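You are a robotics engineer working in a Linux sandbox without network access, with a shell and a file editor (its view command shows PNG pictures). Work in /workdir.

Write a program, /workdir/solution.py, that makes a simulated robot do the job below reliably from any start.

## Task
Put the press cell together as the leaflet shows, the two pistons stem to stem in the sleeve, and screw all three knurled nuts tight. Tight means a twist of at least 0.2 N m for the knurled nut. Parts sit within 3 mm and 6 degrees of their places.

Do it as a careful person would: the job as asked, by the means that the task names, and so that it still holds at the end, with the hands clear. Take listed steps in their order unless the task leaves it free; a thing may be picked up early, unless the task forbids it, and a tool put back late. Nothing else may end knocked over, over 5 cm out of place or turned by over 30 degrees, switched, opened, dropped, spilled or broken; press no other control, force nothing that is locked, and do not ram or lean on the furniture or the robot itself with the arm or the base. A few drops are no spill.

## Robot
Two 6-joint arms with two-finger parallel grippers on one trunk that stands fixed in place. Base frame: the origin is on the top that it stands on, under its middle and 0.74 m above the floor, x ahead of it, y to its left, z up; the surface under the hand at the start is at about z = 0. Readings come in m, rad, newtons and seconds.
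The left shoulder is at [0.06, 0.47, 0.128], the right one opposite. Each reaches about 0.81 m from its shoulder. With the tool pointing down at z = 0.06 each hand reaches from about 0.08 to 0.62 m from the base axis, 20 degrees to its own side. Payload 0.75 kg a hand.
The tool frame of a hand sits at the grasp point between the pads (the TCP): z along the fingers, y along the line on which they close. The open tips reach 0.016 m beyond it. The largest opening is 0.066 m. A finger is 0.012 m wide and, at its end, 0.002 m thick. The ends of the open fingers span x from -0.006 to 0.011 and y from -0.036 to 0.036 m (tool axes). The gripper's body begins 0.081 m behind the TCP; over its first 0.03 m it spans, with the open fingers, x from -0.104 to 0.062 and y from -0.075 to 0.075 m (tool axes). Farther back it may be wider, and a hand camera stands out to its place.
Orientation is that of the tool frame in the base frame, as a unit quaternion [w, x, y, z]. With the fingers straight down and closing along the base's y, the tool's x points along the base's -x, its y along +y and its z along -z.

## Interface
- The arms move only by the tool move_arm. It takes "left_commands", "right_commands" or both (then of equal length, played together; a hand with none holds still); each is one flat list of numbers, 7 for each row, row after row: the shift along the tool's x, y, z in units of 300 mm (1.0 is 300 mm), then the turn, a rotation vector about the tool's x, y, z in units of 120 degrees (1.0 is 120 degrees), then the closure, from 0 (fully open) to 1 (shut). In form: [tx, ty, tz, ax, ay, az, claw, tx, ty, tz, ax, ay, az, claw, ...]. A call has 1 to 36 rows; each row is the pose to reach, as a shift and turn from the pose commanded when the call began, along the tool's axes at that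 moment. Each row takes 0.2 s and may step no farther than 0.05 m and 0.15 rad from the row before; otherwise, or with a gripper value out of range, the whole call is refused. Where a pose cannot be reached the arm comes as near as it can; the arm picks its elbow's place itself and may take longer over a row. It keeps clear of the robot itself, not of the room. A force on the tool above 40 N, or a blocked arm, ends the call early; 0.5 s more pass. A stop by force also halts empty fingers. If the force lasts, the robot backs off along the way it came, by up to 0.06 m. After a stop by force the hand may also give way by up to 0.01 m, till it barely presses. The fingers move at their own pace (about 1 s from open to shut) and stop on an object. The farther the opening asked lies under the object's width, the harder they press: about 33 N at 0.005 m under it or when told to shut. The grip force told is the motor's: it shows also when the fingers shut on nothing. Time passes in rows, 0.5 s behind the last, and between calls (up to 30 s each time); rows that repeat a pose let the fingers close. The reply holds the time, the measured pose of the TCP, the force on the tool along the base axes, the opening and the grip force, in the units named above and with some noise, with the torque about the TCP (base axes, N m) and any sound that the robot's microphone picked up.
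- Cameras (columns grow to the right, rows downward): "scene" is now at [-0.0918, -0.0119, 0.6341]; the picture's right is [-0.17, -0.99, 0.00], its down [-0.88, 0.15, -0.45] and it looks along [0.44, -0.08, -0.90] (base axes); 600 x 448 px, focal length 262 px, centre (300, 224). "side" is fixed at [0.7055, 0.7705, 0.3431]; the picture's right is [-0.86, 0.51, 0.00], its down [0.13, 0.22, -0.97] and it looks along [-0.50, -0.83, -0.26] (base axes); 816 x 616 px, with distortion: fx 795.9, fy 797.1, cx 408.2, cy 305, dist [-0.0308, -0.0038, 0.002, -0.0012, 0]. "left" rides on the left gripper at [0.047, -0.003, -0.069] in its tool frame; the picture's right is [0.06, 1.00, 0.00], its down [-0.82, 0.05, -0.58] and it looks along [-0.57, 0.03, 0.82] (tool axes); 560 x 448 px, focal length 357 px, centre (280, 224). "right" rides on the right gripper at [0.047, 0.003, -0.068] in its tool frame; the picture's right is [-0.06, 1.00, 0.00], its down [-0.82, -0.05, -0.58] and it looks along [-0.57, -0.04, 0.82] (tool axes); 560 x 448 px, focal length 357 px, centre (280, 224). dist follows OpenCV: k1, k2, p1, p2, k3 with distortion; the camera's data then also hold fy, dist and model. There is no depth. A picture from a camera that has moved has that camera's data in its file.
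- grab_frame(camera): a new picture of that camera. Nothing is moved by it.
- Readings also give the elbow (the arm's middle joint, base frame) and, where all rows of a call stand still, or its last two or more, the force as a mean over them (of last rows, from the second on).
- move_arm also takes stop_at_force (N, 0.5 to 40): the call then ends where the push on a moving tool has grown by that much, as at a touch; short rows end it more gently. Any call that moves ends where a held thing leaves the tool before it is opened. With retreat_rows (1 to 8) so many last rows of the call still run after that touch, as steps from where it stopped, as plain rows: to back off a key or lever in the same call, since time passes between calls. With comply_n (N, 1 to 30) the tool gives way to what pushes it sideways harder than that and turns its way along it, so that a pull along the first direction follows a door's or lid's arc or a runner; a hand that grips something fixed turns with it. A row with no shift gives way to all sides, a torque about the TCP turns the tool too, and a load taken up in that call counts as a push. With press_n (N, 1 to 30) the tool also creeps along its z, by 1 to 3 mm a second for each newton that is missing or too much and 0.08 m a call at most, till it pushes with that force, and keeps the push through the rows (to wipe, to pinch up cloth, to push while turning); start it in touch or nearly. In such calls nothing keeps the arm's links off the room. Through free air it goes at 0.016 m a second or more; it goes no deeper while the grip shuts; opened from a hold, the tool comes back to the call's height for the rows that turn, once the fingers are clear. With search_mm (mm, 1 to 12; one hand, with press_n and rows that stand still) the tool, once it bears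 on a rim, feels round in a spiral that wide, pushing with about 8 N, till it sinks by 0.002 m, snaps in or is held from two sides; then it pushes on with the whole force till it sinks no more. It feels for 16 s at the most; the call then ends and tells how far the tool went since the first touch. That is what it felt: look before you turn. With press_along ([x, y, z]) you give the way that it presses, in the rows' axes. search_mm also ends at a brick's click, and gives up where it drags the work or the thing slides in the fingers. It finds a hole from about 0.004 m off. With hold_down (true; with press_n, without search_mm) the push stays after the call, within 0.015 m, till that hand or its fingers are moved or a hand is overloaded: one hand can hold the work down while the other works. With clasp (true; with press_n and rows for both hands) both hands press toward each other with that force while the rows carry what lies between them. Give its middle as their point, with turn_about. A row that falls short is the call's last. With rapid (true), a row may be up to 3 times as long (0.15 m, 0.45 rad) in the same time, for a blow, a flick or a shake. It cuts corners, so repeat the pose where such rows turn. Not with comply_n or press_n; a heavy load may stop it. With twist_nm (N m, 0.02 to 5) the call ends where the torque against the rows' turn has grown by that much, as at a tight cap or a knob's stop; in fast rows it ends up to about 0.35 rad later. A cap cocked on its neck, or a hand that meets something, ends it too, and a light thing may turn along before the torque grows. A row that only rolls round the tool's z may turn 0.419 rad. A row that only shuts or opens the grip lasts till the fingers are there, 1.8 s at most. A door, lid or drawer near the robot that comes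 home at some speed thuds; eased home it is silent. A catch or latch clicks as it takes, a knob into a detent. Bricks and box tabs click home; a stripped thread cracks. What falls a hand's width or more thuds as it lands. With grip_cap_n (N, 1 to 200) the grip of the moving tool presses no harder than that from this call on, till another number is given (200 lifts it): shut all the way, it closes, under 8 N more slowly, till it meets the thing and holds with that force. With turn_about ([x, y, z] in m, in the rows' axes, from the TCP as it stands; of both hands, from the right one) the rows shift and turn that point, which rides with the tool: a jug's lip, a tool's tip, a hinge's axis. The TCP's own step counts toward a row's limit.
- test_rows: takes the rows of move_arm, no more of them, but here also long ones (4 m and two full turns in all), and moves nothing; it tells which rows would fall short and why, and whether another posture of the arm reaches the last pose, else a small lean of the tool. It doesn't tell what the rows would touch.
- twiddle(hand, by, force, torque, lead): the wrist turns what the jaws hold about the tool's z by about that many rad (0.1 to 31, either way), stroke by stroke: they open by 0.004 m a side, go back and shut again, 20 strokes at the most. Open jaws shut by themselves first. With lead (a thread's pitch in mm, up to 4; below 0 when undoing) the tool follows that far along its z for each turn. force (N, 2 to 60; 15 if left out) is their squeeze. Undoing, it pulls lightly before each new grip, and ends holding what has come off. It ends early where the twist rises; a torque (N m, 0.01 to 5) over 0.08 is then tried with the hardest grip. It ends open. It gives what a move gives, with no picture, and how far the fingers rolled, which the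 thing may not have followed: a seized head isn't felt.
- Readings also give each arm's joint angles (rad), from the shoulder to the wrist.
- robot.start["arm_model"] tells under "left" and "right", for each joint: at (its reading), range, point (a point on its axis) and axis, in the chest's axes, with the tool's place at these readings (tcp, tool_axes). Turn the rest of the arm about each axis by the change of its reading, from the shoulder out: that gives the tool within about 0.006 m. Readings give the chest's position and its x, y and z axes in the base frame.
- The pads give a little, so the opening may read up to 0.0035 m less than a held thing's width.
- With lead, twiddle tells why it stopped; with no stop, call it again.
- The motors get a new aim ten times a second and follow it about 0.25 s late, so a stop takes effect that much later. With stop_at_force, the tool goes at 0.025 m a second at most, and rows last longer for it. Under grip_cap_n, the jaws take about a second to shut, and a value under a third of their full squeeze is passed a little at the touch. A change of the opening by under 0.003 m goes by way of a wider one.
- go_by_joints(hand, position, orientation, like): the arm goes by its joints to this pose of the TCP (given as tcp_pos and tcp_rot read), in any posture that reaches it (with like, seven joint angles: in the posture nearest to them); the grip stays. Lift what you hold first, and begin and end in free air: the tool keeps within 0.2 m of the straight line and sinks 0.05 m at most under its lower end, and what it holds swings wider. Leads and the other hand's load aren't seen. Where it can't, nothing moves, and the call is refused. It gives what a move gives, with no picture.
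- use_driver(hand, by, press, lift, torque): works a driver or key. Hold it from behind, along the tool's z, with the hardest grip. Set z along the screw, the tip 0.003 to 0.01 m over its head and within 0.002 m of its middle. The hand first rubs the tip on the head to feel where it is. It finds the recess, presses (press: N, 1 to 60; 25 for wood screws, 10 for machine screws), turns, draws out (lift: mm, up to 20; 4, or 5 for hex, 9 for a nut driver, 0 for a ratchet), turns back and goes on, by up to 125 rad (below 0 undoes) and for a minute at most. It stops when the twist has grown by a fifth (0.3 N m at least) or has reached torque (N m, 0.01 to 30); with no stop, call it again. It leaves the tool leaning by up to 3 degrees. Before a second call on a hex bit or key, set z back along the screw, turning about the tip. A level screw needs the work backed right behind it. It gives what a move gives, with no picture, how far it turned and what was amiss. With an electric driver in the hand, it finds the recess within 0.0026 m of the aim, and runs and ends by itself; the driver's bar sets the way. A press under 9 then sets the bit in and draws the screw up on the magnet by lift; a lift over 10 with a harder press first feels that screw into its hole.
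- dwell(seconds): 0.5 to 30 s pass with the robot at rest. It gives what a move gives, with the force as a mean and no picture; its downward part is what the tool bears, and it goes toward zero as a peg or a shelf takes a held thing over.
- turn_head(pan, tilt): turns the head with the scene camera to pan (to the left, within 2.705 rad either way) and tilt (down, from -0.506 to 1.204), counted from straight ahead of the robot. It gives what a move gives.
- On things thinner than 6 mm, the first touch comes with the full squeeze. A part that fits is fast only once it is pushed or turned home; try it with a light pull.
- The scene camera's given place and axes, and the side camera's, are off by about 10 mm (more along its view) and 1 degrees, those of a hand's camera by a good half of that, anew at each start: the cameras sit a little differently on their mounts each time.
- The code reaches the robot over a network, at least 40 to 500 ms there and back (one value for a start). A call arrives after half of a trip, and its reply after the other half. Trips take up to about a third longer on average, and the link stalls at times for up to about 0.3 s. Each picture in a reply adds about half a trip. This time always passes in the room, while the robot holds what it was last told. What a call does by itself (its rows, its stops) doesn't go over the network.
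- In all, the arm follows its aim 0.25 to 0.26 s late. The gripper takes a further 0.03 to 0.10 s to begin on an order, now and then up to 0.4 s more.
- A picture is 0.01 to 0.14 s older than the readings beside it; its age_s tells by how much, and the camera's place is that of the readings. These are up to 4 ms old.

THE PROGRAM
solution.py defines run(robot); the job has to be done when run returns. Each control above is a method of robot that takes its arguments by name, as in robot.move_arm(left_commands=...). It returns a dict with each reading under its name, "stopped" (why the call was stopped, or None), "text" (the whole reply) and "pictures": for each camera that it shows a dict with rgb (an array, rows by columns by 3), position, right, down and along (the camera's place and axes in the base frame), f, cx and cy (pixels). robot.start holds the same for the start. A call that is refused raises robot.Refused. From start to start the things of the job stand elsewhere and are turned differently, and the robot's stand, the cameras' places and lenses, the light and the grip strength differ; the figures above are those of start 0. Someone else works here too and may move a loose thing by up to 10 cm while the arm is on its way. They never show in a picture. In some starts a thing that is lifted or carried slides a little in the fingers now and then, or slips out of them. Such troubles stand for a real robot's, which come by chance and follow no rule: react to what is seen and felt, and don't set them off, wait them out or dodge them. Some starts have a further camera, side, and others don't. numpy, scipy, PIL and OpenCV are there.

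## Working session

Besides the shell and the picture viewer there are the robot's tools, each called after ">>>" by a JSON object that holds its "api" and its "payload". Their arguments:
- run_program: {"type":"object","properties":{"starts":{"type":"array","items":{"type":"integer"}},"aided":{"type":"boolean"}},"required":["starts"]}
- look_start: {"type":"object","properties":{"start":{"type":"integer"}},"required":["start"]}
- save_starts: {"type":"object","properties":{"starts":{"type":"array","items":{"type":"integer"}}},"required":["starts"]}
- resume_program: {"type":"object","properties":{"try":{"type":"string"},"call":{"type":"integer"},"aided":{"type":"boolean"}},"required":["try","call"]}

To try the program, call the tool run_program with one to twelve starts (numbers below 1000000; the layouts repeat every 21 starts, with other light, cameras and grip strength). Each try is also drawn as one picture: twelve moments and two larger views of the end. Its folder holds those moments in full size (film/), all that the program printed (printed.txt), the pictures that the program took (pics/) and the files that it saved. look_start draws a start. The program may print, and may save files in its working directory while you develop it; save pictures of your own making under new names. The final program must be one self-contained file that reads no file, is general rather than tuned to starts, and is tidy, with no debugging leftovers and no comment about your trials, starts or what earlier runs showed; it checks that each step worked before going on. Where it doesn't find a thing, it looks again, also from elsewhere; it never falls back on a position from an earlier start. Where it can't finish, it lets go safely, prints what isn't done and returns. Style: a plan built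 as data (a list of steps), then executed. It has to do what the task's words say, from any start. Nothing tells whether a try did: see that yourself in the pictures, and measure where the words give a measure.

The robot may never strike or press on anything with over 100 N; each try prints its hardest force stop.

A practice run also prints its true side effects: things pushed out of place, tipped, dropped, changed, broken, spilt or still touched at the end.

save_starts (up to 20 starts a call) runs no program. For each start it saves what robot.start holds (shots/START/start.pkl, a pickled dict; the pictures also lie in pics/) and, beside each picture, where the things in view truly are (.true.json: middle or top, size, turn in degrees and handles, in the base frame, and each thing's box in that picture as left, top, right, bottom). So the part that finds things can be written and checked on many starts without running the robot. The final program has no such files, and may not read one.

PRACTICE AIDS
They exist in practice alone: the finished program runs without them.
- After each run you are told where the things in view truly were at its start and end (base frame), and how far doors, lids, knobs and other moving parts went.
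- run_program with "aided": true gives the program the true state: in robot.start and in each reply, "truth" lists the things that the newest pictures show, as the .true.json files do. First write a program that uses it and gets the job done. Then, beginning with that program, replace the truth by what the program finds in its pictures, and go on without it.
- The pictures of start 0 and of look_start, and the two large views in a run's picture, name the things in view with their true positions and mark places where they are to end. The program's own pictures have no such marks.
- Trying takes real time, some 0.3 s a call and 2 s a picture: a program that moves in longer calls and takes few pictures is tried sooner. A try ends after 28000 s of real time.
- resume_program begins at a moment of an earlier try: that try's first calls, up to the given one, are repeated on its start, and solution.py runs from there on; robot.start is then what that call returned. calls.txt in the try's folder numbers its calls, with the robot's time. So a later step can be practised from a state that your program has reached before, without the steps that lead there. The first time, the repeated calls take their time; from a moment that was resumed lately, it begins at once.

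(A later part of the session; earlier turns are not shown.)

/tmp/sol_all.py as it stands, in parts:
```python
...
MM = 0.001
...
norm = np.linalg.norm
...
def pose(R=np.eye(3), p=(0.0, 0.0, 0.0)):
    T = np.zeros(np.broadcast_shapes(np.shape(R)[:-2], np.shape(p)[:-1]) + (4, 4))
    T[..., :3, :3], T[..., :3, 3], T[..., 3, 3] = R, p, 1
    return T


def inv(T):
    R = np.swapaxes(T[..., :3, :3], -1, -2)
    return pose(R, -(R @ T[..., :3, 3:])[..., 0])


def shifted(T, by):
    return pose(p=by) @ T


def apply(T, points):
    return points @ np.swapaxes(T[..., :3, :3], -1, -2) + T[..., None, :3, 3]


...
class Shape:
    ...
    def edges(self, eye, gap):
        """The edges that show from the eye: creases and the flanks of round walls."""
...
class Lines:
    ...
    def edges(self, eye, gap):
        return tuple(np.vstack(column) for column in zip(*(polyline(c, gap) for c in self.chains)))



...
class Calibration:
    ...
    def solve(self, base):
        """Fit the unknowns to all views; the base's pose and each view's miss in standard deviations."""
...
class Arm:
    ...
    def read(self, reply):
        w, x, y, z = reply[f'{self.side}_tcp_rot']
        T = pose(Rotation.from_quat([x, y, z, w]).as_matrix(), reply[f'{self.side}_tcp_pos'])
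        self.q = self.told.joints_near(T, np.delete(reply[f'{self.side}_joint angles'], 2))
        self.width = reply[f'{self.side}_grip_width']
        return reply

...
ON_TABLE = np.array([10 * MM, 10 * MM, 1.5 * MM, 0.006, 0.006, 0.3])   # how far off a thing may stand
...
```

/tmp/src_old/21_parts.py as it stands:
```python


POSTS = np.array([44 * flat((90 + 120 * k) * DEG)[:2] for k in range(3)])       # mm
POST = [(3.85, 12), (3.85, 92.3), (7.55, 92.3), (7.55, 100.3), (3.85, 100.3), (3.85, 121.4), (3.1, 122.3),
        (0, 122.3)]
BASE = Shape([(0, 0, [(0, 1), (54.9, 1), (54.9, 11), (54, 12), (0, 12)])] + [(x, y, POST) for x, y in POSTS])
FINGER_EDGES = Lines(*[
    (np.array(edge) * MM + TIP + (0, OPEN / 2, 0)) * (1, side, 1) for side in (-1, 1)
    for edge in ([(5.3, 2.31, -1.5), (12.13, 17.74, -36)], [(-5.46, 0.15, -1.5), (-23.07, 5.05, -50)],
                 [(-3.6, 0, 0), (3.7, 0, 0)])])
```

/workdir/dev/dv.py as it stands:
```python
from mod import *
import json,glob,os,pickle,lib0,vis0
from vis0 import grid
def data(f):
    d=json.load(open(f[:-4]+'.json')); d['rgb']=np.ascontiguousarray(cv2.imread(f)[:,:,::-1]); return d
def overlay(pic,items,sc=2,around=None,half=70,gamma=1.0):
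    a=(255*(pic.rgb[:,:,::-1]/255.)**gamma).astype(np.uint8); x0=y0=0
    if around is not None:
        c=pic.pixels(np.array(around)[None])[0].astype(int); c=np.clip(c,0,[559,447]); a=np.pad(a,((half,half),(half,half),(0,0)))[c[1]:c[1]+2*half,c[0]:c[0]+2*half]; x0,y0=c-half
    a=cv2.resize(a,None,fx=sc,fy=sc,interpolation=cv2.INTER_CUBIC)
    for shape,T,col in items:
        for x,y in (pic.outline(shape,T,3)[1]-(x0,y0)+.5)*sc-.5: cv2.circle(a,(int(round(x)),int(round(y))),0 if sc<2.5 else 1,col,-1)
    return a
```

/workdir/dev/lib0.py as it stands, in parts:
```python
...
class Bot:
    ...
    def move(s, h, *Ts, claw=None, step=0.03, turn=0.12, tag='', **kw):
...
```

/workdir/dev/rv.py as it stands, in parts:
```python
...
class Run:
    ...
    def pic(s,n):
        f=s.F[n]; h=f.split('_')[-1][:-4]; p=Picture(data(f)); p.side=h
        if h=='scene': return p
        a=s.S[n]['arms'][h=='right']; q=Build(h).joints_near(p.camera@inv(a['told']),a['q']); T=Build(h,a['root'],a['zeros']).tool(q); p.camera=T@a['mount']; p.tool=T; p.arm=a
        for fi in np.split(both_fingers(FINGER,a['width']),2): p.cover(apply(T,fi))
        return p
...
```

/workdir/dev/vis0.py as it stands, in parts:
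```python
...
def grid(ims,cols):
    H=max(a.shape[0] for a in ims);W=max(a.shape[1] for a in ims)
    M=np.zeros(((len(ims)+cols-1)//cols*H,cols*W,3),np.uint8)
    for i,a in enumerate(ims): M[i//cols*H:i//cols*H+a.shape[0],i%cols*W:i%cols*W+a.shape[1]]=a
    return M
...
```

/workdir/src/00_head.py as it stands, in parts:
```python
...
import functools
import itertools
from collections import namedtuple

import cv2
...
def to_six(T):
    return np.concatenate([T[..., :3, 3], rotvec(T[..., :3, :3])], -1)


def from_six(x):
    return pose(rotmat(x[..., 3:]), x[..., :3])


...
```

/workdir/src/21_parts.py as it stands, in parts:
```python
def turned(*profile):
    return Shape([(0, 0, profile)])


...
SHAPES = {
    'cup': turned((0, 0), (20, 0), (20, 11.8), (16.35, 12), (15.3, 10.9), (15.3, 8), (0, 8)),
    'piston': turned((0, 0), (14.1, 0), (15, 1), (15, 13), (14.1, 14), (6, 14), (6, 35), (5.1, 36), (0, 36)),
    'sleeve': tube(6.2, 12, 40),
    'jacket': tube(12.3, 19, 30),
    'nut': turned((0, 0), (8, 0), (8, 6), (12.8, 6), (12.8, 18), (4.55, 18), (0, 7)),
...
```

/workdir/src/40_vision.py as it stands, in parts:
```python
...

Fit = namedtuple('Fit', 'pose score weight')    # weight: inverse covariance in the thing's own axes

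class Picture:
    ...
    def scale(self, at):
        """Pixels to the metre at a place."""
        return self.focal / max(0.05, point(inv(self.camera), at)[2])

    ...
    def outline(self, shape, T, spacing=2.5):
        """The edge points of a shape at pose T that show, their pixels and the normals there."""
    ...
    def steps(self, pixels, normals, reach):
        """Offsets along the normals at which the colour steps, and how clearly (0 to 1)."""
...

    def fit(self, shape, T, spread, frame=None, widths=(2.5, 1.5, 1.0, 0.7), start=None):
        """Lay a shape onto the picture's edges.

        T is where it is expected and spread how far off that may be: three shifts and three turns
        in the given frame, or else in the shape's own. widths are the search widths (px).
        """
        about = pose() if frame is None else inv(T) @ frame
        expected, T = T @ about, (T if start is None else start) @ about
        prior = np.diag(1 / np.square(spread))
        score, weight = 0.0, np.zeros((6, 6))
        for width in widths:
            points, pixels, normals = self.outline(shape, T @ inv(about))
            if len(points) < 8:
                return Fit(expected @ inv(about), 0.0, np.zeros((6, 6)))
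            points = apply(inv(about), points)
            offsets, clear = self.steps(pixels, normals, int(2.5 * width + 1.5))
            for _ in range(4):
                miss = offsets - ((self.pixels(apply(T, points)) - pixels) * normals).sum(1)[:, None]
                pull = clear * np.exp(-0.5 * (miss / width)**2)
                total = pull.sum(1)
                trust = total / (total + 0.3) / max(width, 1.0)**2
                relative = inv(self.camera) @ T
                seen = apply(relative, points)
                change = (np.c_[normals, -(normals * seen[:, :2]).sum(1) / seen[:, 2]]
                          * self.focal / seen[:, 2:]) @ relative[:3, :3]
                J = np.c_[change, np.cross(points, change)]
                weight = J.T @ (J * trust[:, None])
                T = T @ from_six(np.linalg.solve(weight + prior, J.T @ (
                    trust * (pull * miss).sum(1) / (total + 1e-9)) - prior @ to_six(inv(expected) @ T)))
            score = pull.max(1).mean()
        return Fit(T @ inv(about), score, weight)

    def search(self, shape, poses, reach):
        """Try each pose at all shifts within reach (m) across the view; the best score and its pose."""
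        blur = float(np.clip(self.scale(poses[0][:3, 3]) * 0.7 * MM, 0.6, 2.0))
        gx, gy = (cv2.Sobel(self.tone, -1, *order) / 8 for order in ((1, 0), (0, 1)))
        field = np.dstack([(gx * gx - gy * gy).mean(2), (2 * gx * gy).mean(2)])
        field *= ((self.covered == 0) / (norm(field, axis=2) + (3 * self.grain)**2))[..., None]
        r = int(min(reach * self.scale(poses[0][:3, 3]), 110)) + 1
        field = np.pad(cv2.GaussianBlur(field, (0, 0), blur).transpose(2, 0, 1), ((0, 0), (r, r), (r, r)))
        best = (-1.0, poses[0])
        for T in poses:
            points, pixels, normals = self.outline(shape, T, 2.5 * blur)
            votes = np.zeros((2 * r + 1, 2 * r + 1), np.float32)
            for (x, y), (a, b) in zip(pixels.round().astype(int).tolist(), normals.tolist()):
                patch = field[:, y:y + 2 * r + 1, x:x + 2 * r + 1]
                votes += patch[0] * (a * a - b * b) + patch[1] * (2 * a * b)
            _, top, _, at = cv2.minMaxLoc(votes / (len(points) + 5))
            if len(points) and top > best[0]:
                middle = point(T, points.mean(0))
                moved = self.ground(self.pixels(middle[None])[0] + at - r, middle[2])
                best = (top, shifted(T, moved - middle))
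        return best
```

View /workdir/start0/pics/000_side.png

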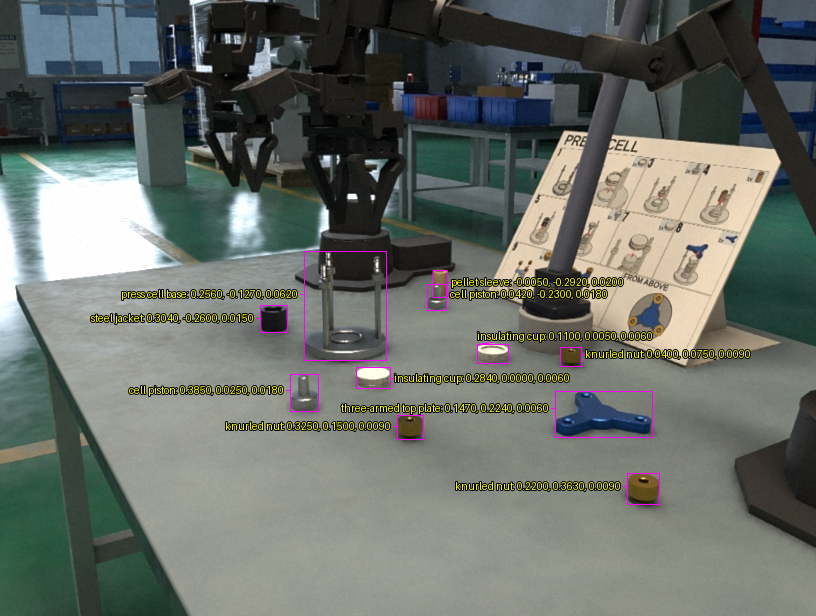

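View /workdir/start0/pics/000_scene.png

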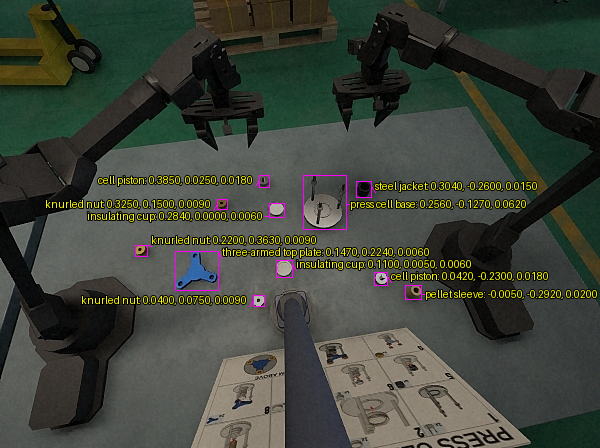

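```bash
cd /workdir/dev && RAW=1 COLS=3 timeout 100 python3 rv.py 011 42 47 51 55 83 122
```

```text
(no output)
```

View /workdir/v/a.png

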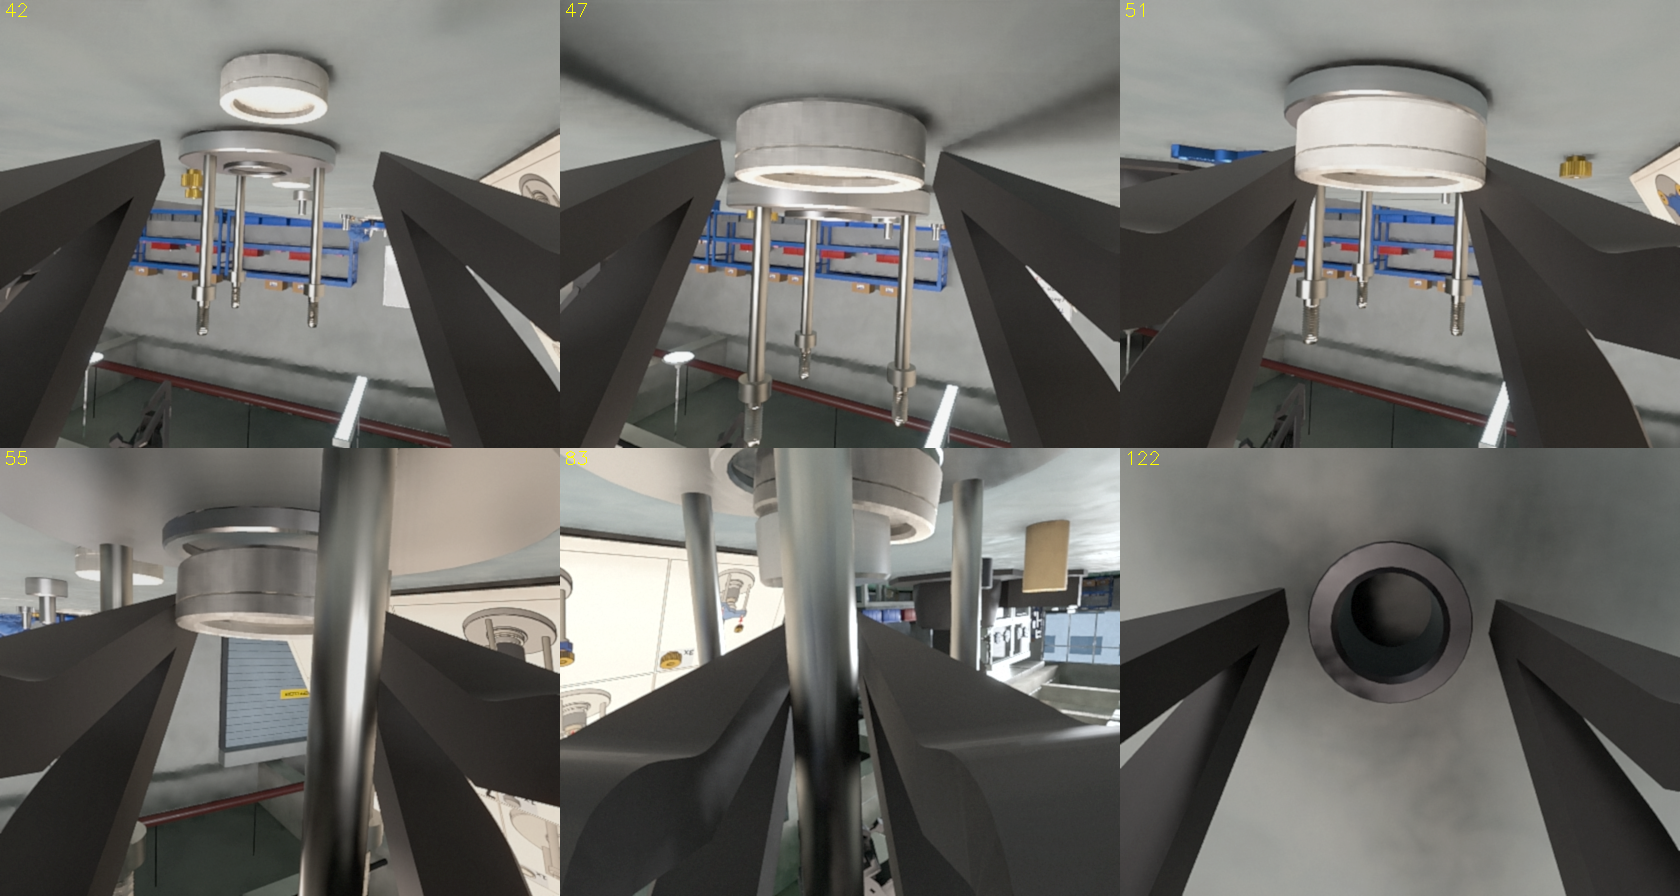

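```bash
cd /workdir && python3 - <<'EOF'
import re
s=open('src/40_vision.py').read()
i=s.index('    def search(self')
s=s[:i]+'''    @functools.cached_property
    def grain_lines(self):
        """The direction of the edge at each pixel, as a doubled angle, faded where there is none."""
        gx, gy = (cv2.Sobel(self.tone, -1, *order) / 8 for order in ((1, 0), (0, 1)))
        field = np.dstack([(gx * gx - gy * gy).mean(2), (2 * gx * gy).mean(2)])
        return field * ((self.covered == 0) / (norm(field, axis=2) + (3 * self.grain)**2))[..., None]

    def search(self, shape, poses, reach, axes=LEVEL, count=3):
        """Try each pose at all shifts within reach (m) along two axes; the poses that match best."""
        step = max(0.6 * MM, reach / 25, 0.8 / self.scale(poses[0][:3, 3]))
        field = cv2.GaussianBlur(self.grain_lines, (0, 0), min(2.5, 0.7 * step * self.scale(poses[0][:3, 3])))
        offsets = np.arange(-int(reach / step), int(reach / step) + 1) * step
        shifts = np.stack(np.meshgrid(offsets, offsets), -1).reshape(-1, 2) @ axes
        moves, found = (shifts @ self.camera[:3, :3]).astype(np.float32).T[..., None], []
        for T in poses:
            points, _, normals = self.outline(shape, T)
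            if len(points) < 8:
                continue
            some = slice(None, None, len(points) // 200 + 1)
            x, y, z = apply(inv(self.camera) @ T, points[some]).astype(np.float32).T[:, None] + moves
            zoom, (a, b) = self.focal / np.maximum(z, 1e-3), normals[some].T
            lines = cv2.remap(field, x * zoom + float(self.centre[0]), y * zoom + float(self.centre[1]),
                              cv2.INTER_LINEAR)
            votes = (lines[..., 0] @ (a * a - b * b) + lines[..., 1] @ (2 * a * b)) / (len(a) + 5)
            peaks = votes >= cv2.dilate(votes.reshape(len(offsets), -1), np.ones((5, 5))).ravel()
            found += [(votes[k], shifts[k], T) for k in np.flatnonzero(peaks)]
        return [shifted(T, by) for _, by, T in sorted(found, key=lambda peak: -peak[0])[:count]]

    def locate(self, shape, poses, reach, spread):
        """The best fit of a thing that stands on the table within reach of one of these poses."""
        return max((self.fit(shape, start, spread, pose(p=start[:3, 3]))
                    for start in self.search(shape, poses, reach)),
                   key=lambda fit: fit.score, default=Fit(poses[0], 0.0, np.zeros((6, 6))))
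'''
s=s.replace("Fit = namedtuple","LEVEL = np.eye(3)[:2]\nFit = namedtuple")
open('src/40_vision.py','w').write(s)
s=open('src/21_parts.py').read()
s=s.replace("(20, 0), (20, 11.8)","(20, 0), (20, 8), (20, 11.8)")
open('src/21_parts.py','w').write(s)
EOF
cat > dev/t23.py <<'EOF'
from rv import *
import time
r=Run('011'); ims=[]
for n,k,xy in ((42,'cup',(.231,.080)),(47,'cup',(.231,.080)),(68,'piston',(.074,-.061)),(92,'sleeve',(.132,.107)),(118,'jacket',(.112,.269)),(122,'jacket',(.112,.269))):
    p=r.pic(n)
    for d in ((0,0),(.012,-.01),(-.015,.012)):
        t=time.time(); T=pose(p=[xy[0]+d[0],xy[1]+d[1],0]); f=p.locate(SHAPES[k],[T],.02,ON_TABLE); print(n,k,'%.2f'%f.score,(f.pose[:3,3]-[*xy,0])*1e3,'%.2fs'%(time.time()-t))
    ims.append(overlay(p,[(SHAPES[k],f.pose,(0,0,255))],2,f.pose[:3,3]+[0,0,.01],110))
cv2.imwrite('../v/a.png',grid(ims,3))
EOF
cd dev && timeout 200 python3 t23.py
```

```text
42 cup 0.47 [ 0.8894 -4.8094 -0.9081] 0.06s
42 cup 0.46 [ 1.796  -7.0883 -1.8232] 0.05s
42 cup 0.45 [-0.3058 -2.3259  0.1056] 0.05s
47 cup 0.61 [-0.0399 -2.4469  0.4238] 0.08s
47 cup 0.63 [-0.8659  0.3067  0.7862] 0.03s
47 cup 0.54 [-0.5132 -1.8024  0.5355] 0.07s
68 piston 0.71 [ 0.3863 -1.1502 -0.0369] 0.06s
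68 piston 0.74 [ 0.3562 -1.1441 -0.0459] 0.04s
68 piston 0.73 [ 0.3543 -1.1633 -0.0441] 0.04s
92 sleeve 0.71 [-0.118  -0.2165  0.4205] 0.05s
92 sleeve 0.71 [-0.1147 -0.2372  0.4647] 0.04s
92 sleeve 0.71 [-0.1161 -0.2144  0.4137] 0.04s
118 jacket 0.84 [-0.5402  0.2684  0.7588] 0.06s
118 jacket 0.84 [-0.5345  0.2584  0.6887] 0.05s
118 jacket 0.84 [-0.5389  0.2659  0.6989] 0.05s
122 jacket 0.67 [-0.8623  0.2755  0.5023] 0.08s
122 jacket 0.67 [-0.8629  0.2805  0.5221] 0.06s
122 jacket 0.65 [-0.859   0.2645  0.4473] 0.06s
```

View /workdir/v/a.png

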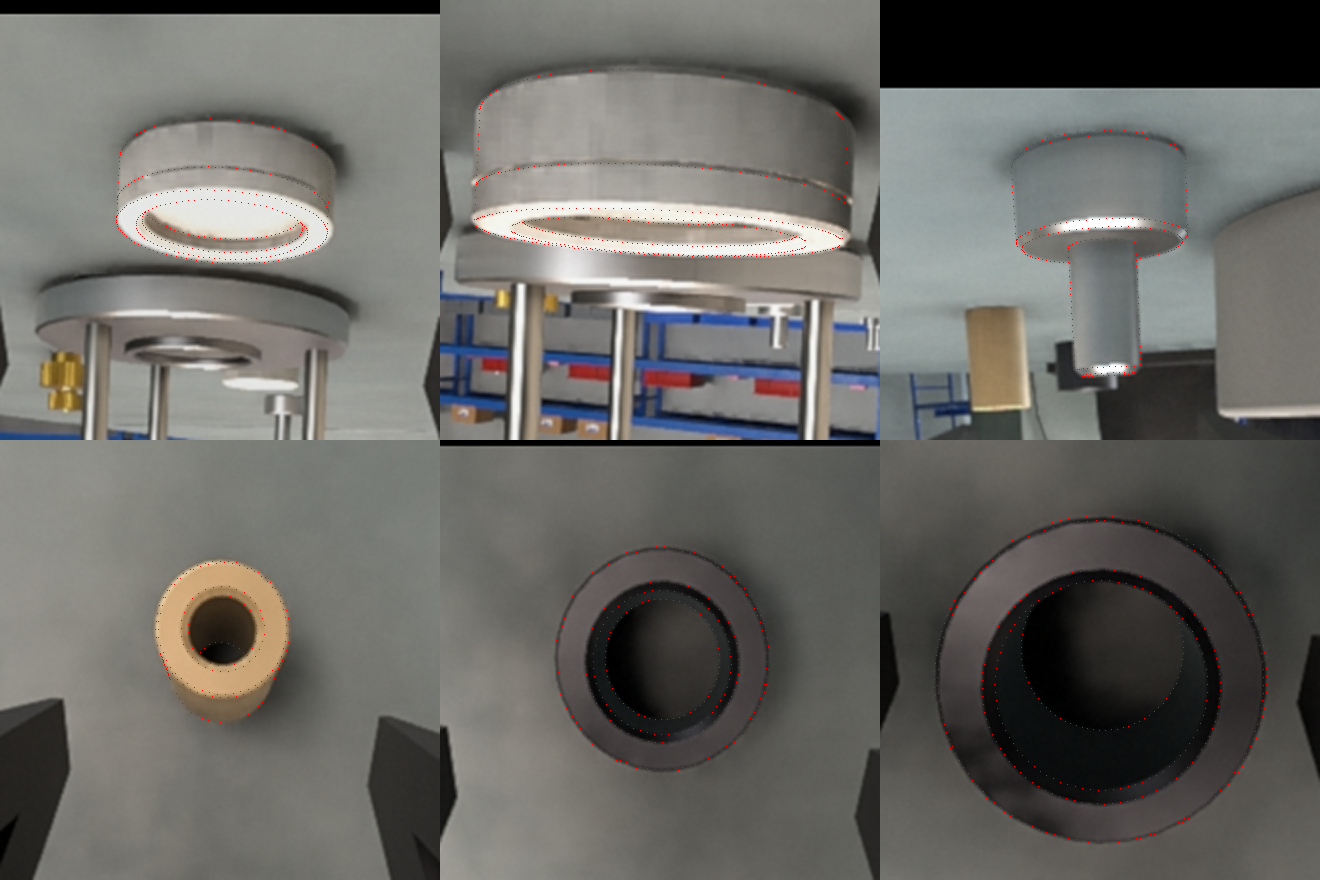

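```bash
cd /workdir/dev && cat > t23.py <<'EOF'
from rv import *
r=Run('011'); ims=[]
for n in (42,47):
    p=r.pic(n); T=pose(p=[.231,.080,0]); print(p.grain)
    for w in ((1,.7),(.7,.7,.7,.7),(1.5,1,.7,.7),(2.5,1.5,1,.7),(4,2.5,1.5,1,.7)):
      for dy in (-.002,0,.002):
        f=p.fit(SHAPES['cup'],T,ON_TABLE,widths=w,start=shifted(T,[-.0007-dy*.3,dy,.0006+dy*.3*(n==42)])); print(n,w,'%.2f'%f.score,(f.pose[:3,3]-T[:3,3])*1e3)
    f=p.fit(SHAPES['cup'],T,ON_TABLE,widths=(1,.7),start=shifted(T,[-.0007,0,.0006]))
    a=overlay(p,[(SHAPES['cup'],f.pose,(0,0,255))],6 if n==42 else 3.9,f.pose[:3,3]+[0,0,.006],65 if n==42 else 100); ims.append(a[130:650])
cv2.imwrite('../v/a.png',grid(ims,2))
EOF
timeout 200 python3 t23.py
```

```text
0.35
42 (1, 0.7) 0.53 [ 0.2598 -2.0737  0.1207]
42 (1, 0.7) 0.31 [ 1.951  -6.1226 -1.2581]
42 (1, 0.7) 0.00 [ 1.643   3.622  -0.4012]
42 (0.7, 0.7, 0.7, 0.7) 0.48 [-0.2087 -0.7084  0.6489]
42 (0.7, 0.7, 0.7, 0.7) 0.61 [-1.51    2.0895  1.3089]
42 (0.7, 0.7, 0.7, 0.7) 0.37 [ 1.8459 -5.7287 -1.4008]
42 (1.5, 1, 0.7, 0.7) 0.51 [ 0.5879 -3.1005 -0.2727]
42 (1.5, 1, 0.7, 0.7) 0.28 [ 0.4341 -2.5362 -0.107 ]
42 (1.5, 1, 0.7, 0.7) 0.62 [-1.7017  2.5506  1.47  ]
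42 (2.5, 1.5, 1, 0.7) 0.46 [ 1.1749 -5.7579 -1.2689]
42 (2.5, 1.5, 1, 0.7) 0.45 [-0.1986 -1.4421  0.3791]
42 (2.5, 1.5, 1, 0.7) 0.45 [ 0.7774 -3.9339 -0.6027]
42 (4, 2.5, 1.5, 1, 0.7) 0.43 [ 1.9593 -8.5182 -2.3799]
42 (4, 2.5, 1.5, 1, 0.7) 0.42 [ 0.7738 -5.4125 -1.1469]
42 (4, 2.5, 1.5, 1, 0.7) 0.41 [-0.7763 -2.2696  0.1187]
0.4083091735839844
47 (1, 0.7) 0.60 [ 0.0976 -2.3085  0.4431]
47 (1, 0.7) 0.63 [-0.8728  0.2624  0.7751]
47 (1, 0.7) 0.64 [-1.0053  0.356   0.5421]
47 (0.7, 0.7, 0.7, 0.7) 0.61 [ 0.0386 -2.4237  0.4261]
47 (0.7, 0.7, 0.7, 0.7) 0.62 [-0.8066  0.173   0.7593]
47 (0.7, 0.7, 0.7, 0.7) 0.64 [-0.9829  0.2935  0.5308]
47 (1.5, 1, 0.7, 0.7) 0.61 [ 0.0417 -2.298   0.4458]
47 (1.5, 1, 0.7, 0.7) 0.60 [-0.858   0.0234  0.7409]
47 (1.5, 1, 0.7, 0.7) 0.64 [-0.9801  0.2737  0.5292]
47 (2.5, 1.5, 1, 0.7) 0.32 [-0.3511 -0.8116  0.7431]
47 (2.5, 1.5, 1, 0.7) 0.57 [-0.0302 -2.1189  0.4788]
47 (2.5, 1.5, 1, 0.7) 0.60 [-1.503   3.4458  1.1436]
47 (4, 2.5, 1.5, 1, 0.7) 0.61 [ 0.0879 -2.3846  0.4282]
47 (4, 2.5, 1.5, 1, 0.7) 0.54 [-0.1536 -1.7114  0.5354]
47 (4, 2.5, 1.5, 1, 0.7) 0.63 [-0.8581  0.0432  0.7492]
```

View /workdir/v/a.png

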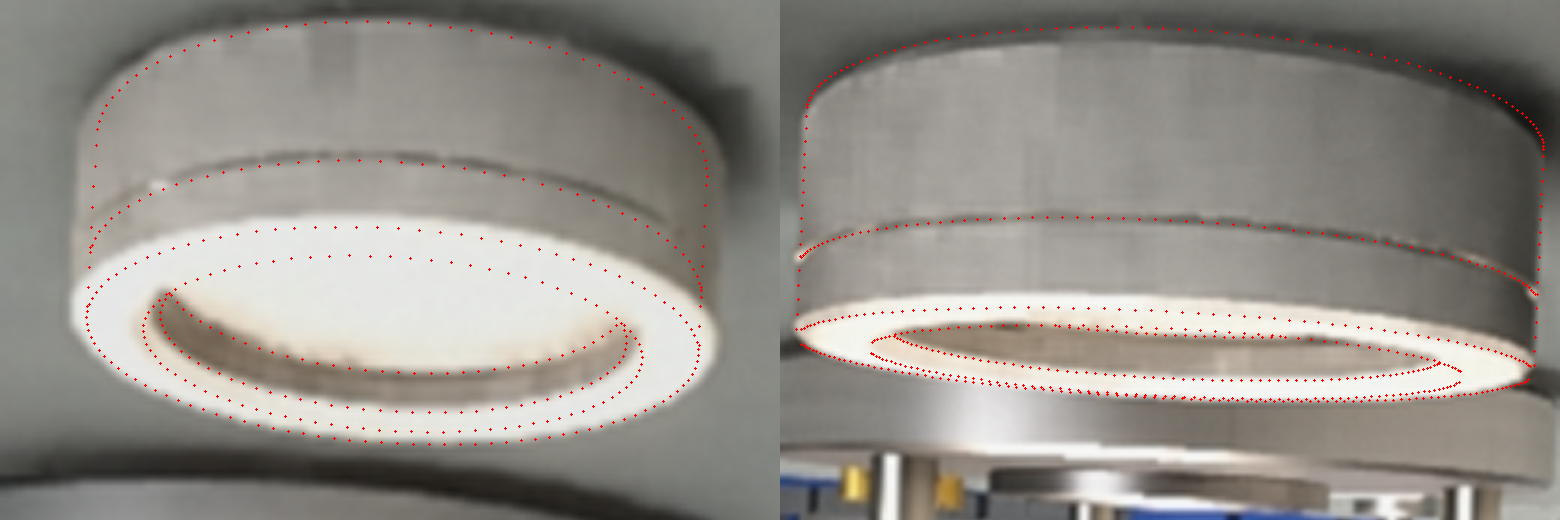

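```bash
cd /workdir && python3 - <<'EOF'
s=open('src/40_vision.py').read()
i=s.index('    def fit(self'); j=s.index('    @functools.cached_property')
s=s[:i]+'''    def fit(self, shape, T, spread, frame=None, widths=(2.5, 1.5, 1.0, 0.7), start=None):
        """Lay a shape onto the picture's edges.

        T is where it is expected and spread how far off that may be: three shifts and three turns
        in the given frame, or else in the shape's own. widths are the search widths (px).
        """
        about = pose() if frame is None else inv(T) @ frame
        expected, T = T @ about, (T if start is None else start) @ about
        prior = np.diag(1 / np.square(spread))
        for width in widths:
            points, pixels, normals = self.outline(shape, T @ inv(about))
            if len(points) < 8:
                return Fit(expected @ inv(about))
            points = apply(inv(about), points)
            offsets, clear = self.steps(pixels, normals, int(2.5 * width + 1.5))
            for _ in range(4):
                misses = offsets - ((self.pixels(apply(T, points)) - pixels) * normals).sum(1)[:, None]
                pulls = clear * np.exp(-0.5 * (misses / width)**2)
                pull, miss = pulls.max(1), misses[np.arange(len(points)), pulls.argmax(1)]
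                trust = pull / (pull + 0.3) / max(width, 1.0)**2
                relative = inv(self.camera) @ T
                seen = apply(relative, points)
                change = (np.c_[normals, -(normals * seen[:, :2]).sum(1) / seen[:, 2]]
                          * self.focal / seen[:, 2:]) @ relative[:3, :3]
                J = np.c_[change, np.cross(points, change)]
                weight, off = J.T @ (J * trust[:, None]), to_six(inv(expected) @ T)
                T = T @ from_six(np.linalg.solve(weight + prior, J.T @ (trust * miss) - prior @ off))
        return Fit(T @ inv(about), pull.sum() / (len(pull) + 5) - 0.004 * off @ prior @ off, weight, len(pull))

    def best_fit(self, shape, T, spread, frame=None, starts=()):
        """The best of several fits, also from a little aside in each way that the shape is free to move."""
        about = pose() if frame is None else inv(T) @ frame
        best = max((self.fit(shape, T, spread, frame, start=start) for start in [T, *starts]), key=SCORE)
        for _ in range(4):
            firmness, ways = np.linalg.eigh(best.weight * np.outer(spread, spread) / max(best.points, 1))
            hops = [way * spread * min(1.5, 1.1 / np.sqrt(firm)) * sign
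                    for firm, way in zip(firmness, ways.T) for sign in (1, -1) if firm > 0.1]
            before, best = best, max([best] + [
                self.fit(shape, T, spread, frame, (1.0, 0.7), best.pose @ about @ from_six(hop) @ inv(about))
                for hop in hops], key=SCORE)
            if best.score < before.score + 0.01:
                break
        return best

'''+s[j:]
i=s.index('    def locate(self')
s=s[:i]+'''    def locate(self, shape, poses, reach, spread):
        """The best fit of a thing that stands on the table within reach of one of these poses."""
        starts = self.search(shape, poses, reach) or poses[:1]
        start = max(starts, key=lambda T: self.fit(shape, T, spread, pose(p=T[:3, 3])).score)
        return self.best_fit(shape, start, spread, pose(p=start[:3, 3]))
'''
s=s.replace("Fit = namedtuple('Fit', 'pose score weight')    # weight: inverse covariance in the thing's own axes",
"# score: the share of the edge points that lie on an edge; weight: the pose's inverse covariance\nFit = namedtuple('Fit', 'pose score weight points', defaults=(0.0, np.zeros((6, 6)), 0))\nSCORE = operator.attrgetter('score')")
open('src/40_vision.py','w').write(s)
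s=open('src/00_head.py').read().replace("import itertools\n","import itertools\nimport operator\n"); open('src/00_head.py','w').write(s)
s=open('src/21_parts.py').read()
s=s.replace("turned((0, 0), (20, 0), (20, 8), (20, 11.8), (16.35, 12), (15.3, 10.9), (15.3, 8), (0, 8))","turned((0, 0), (19.5, 0), (20, 0.6), (20, 8), (20, 11.4), (19.5, 12), (16.35, 12), (15.3, 10.9),\n                  (15.3, 8), (0, 8))")
open('src/21_parts.py','w').write(s)
EOF
cat > dev/t23.py <<'EOF'
from rv import *
import time
r=Run('011'); ims=[]
for n,k,xy in ((42,'cup',(.231,.080)),(47,'cup',(.231,.080)),(68,'piston',(.074,-.061)),(92,'sleeve',(.132,.107)),(118,'jacket',(.112,.269)),(122,'jacket',(.112,.269))):
    p=r.pic(n)
    for d in ((0,0),(.012,-.01),(-.015,.012)):
        t=time.time(); T=pose(p=[xy[0]+d[0],xy[1]+d[1],0]); f=p.locate(SHAPES[k],[T],.02,ON_TABLE); print(n,k,'%.2f'%f.score,(f.pose[:3,3]-[*xy,0])*1e3,'%.2fs'%(time.time()-t))
    if k=='cup': a=overlay(p,[(SHAPES['cup'],f.pose,(0,0,255))],6 if n==42 else 3.9,f.pose[:3,3]+[0,0,.006],65 if n==42 else 100); ims.append(a[130:650])
cv2.imwrite('../v/a.png',grid(ims,2))
EOF
cd dev && timeout 200 python3 t23.py
```

```text
42 cup 0.53 [-0.0577 -1.2887  0.2831] 0.14s
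42 cup 0.52 [-0.3234 -0.6627  0.5284] 0.22s
42 cup 0.53 [ 0.2246 -2.1301 -0.0689] 0.22s
47 cup 0.68 [-0.6494 -0.6445  0.4939] 0.30s
47 cup 0.69 [-0.4282 -0.6919  0.4814] 0.24s
47 cup 0.68 [-0.441  -0.7089  0.4804] 0.27s
68 piston 0.73 [ 0.3458 -1.2993 -0.0101] 0.12s
68 piston 0.73 [ 0.3568 -1.1093 -0.0601] 0.11s
68 piston 0.73 [ 0.346  -1.2695 -0.0241] 0.11s
92 sleeve 0.70 [-0.0707 -0.1929  0.3192] 0.10s
92 sleeve 0.71 [-0.1141 -0.2387  0.409 ] 0.08s
92 sleeve 0.70 [-0.0813 -0.2017  0.3552] 0.09s
118 jacket 0.83 [-0.5358  0.2746  0.6463] 0.12s
118 jacket 0.83 [-0.5312  0.2681  0.6361] 0.11s
118 jacket 0.83 [-0.5368  0.2742  0.6488] 0.10s
122 jacket 0.81 [-0.8934  0.3819  1.1064] 0.20s
122 jacket 0.23 [3.7445 2.4488 0.7143] 0.13s
122 jacket 0.81 [-0.9016  0.4116  1.4005] 0.16s
```

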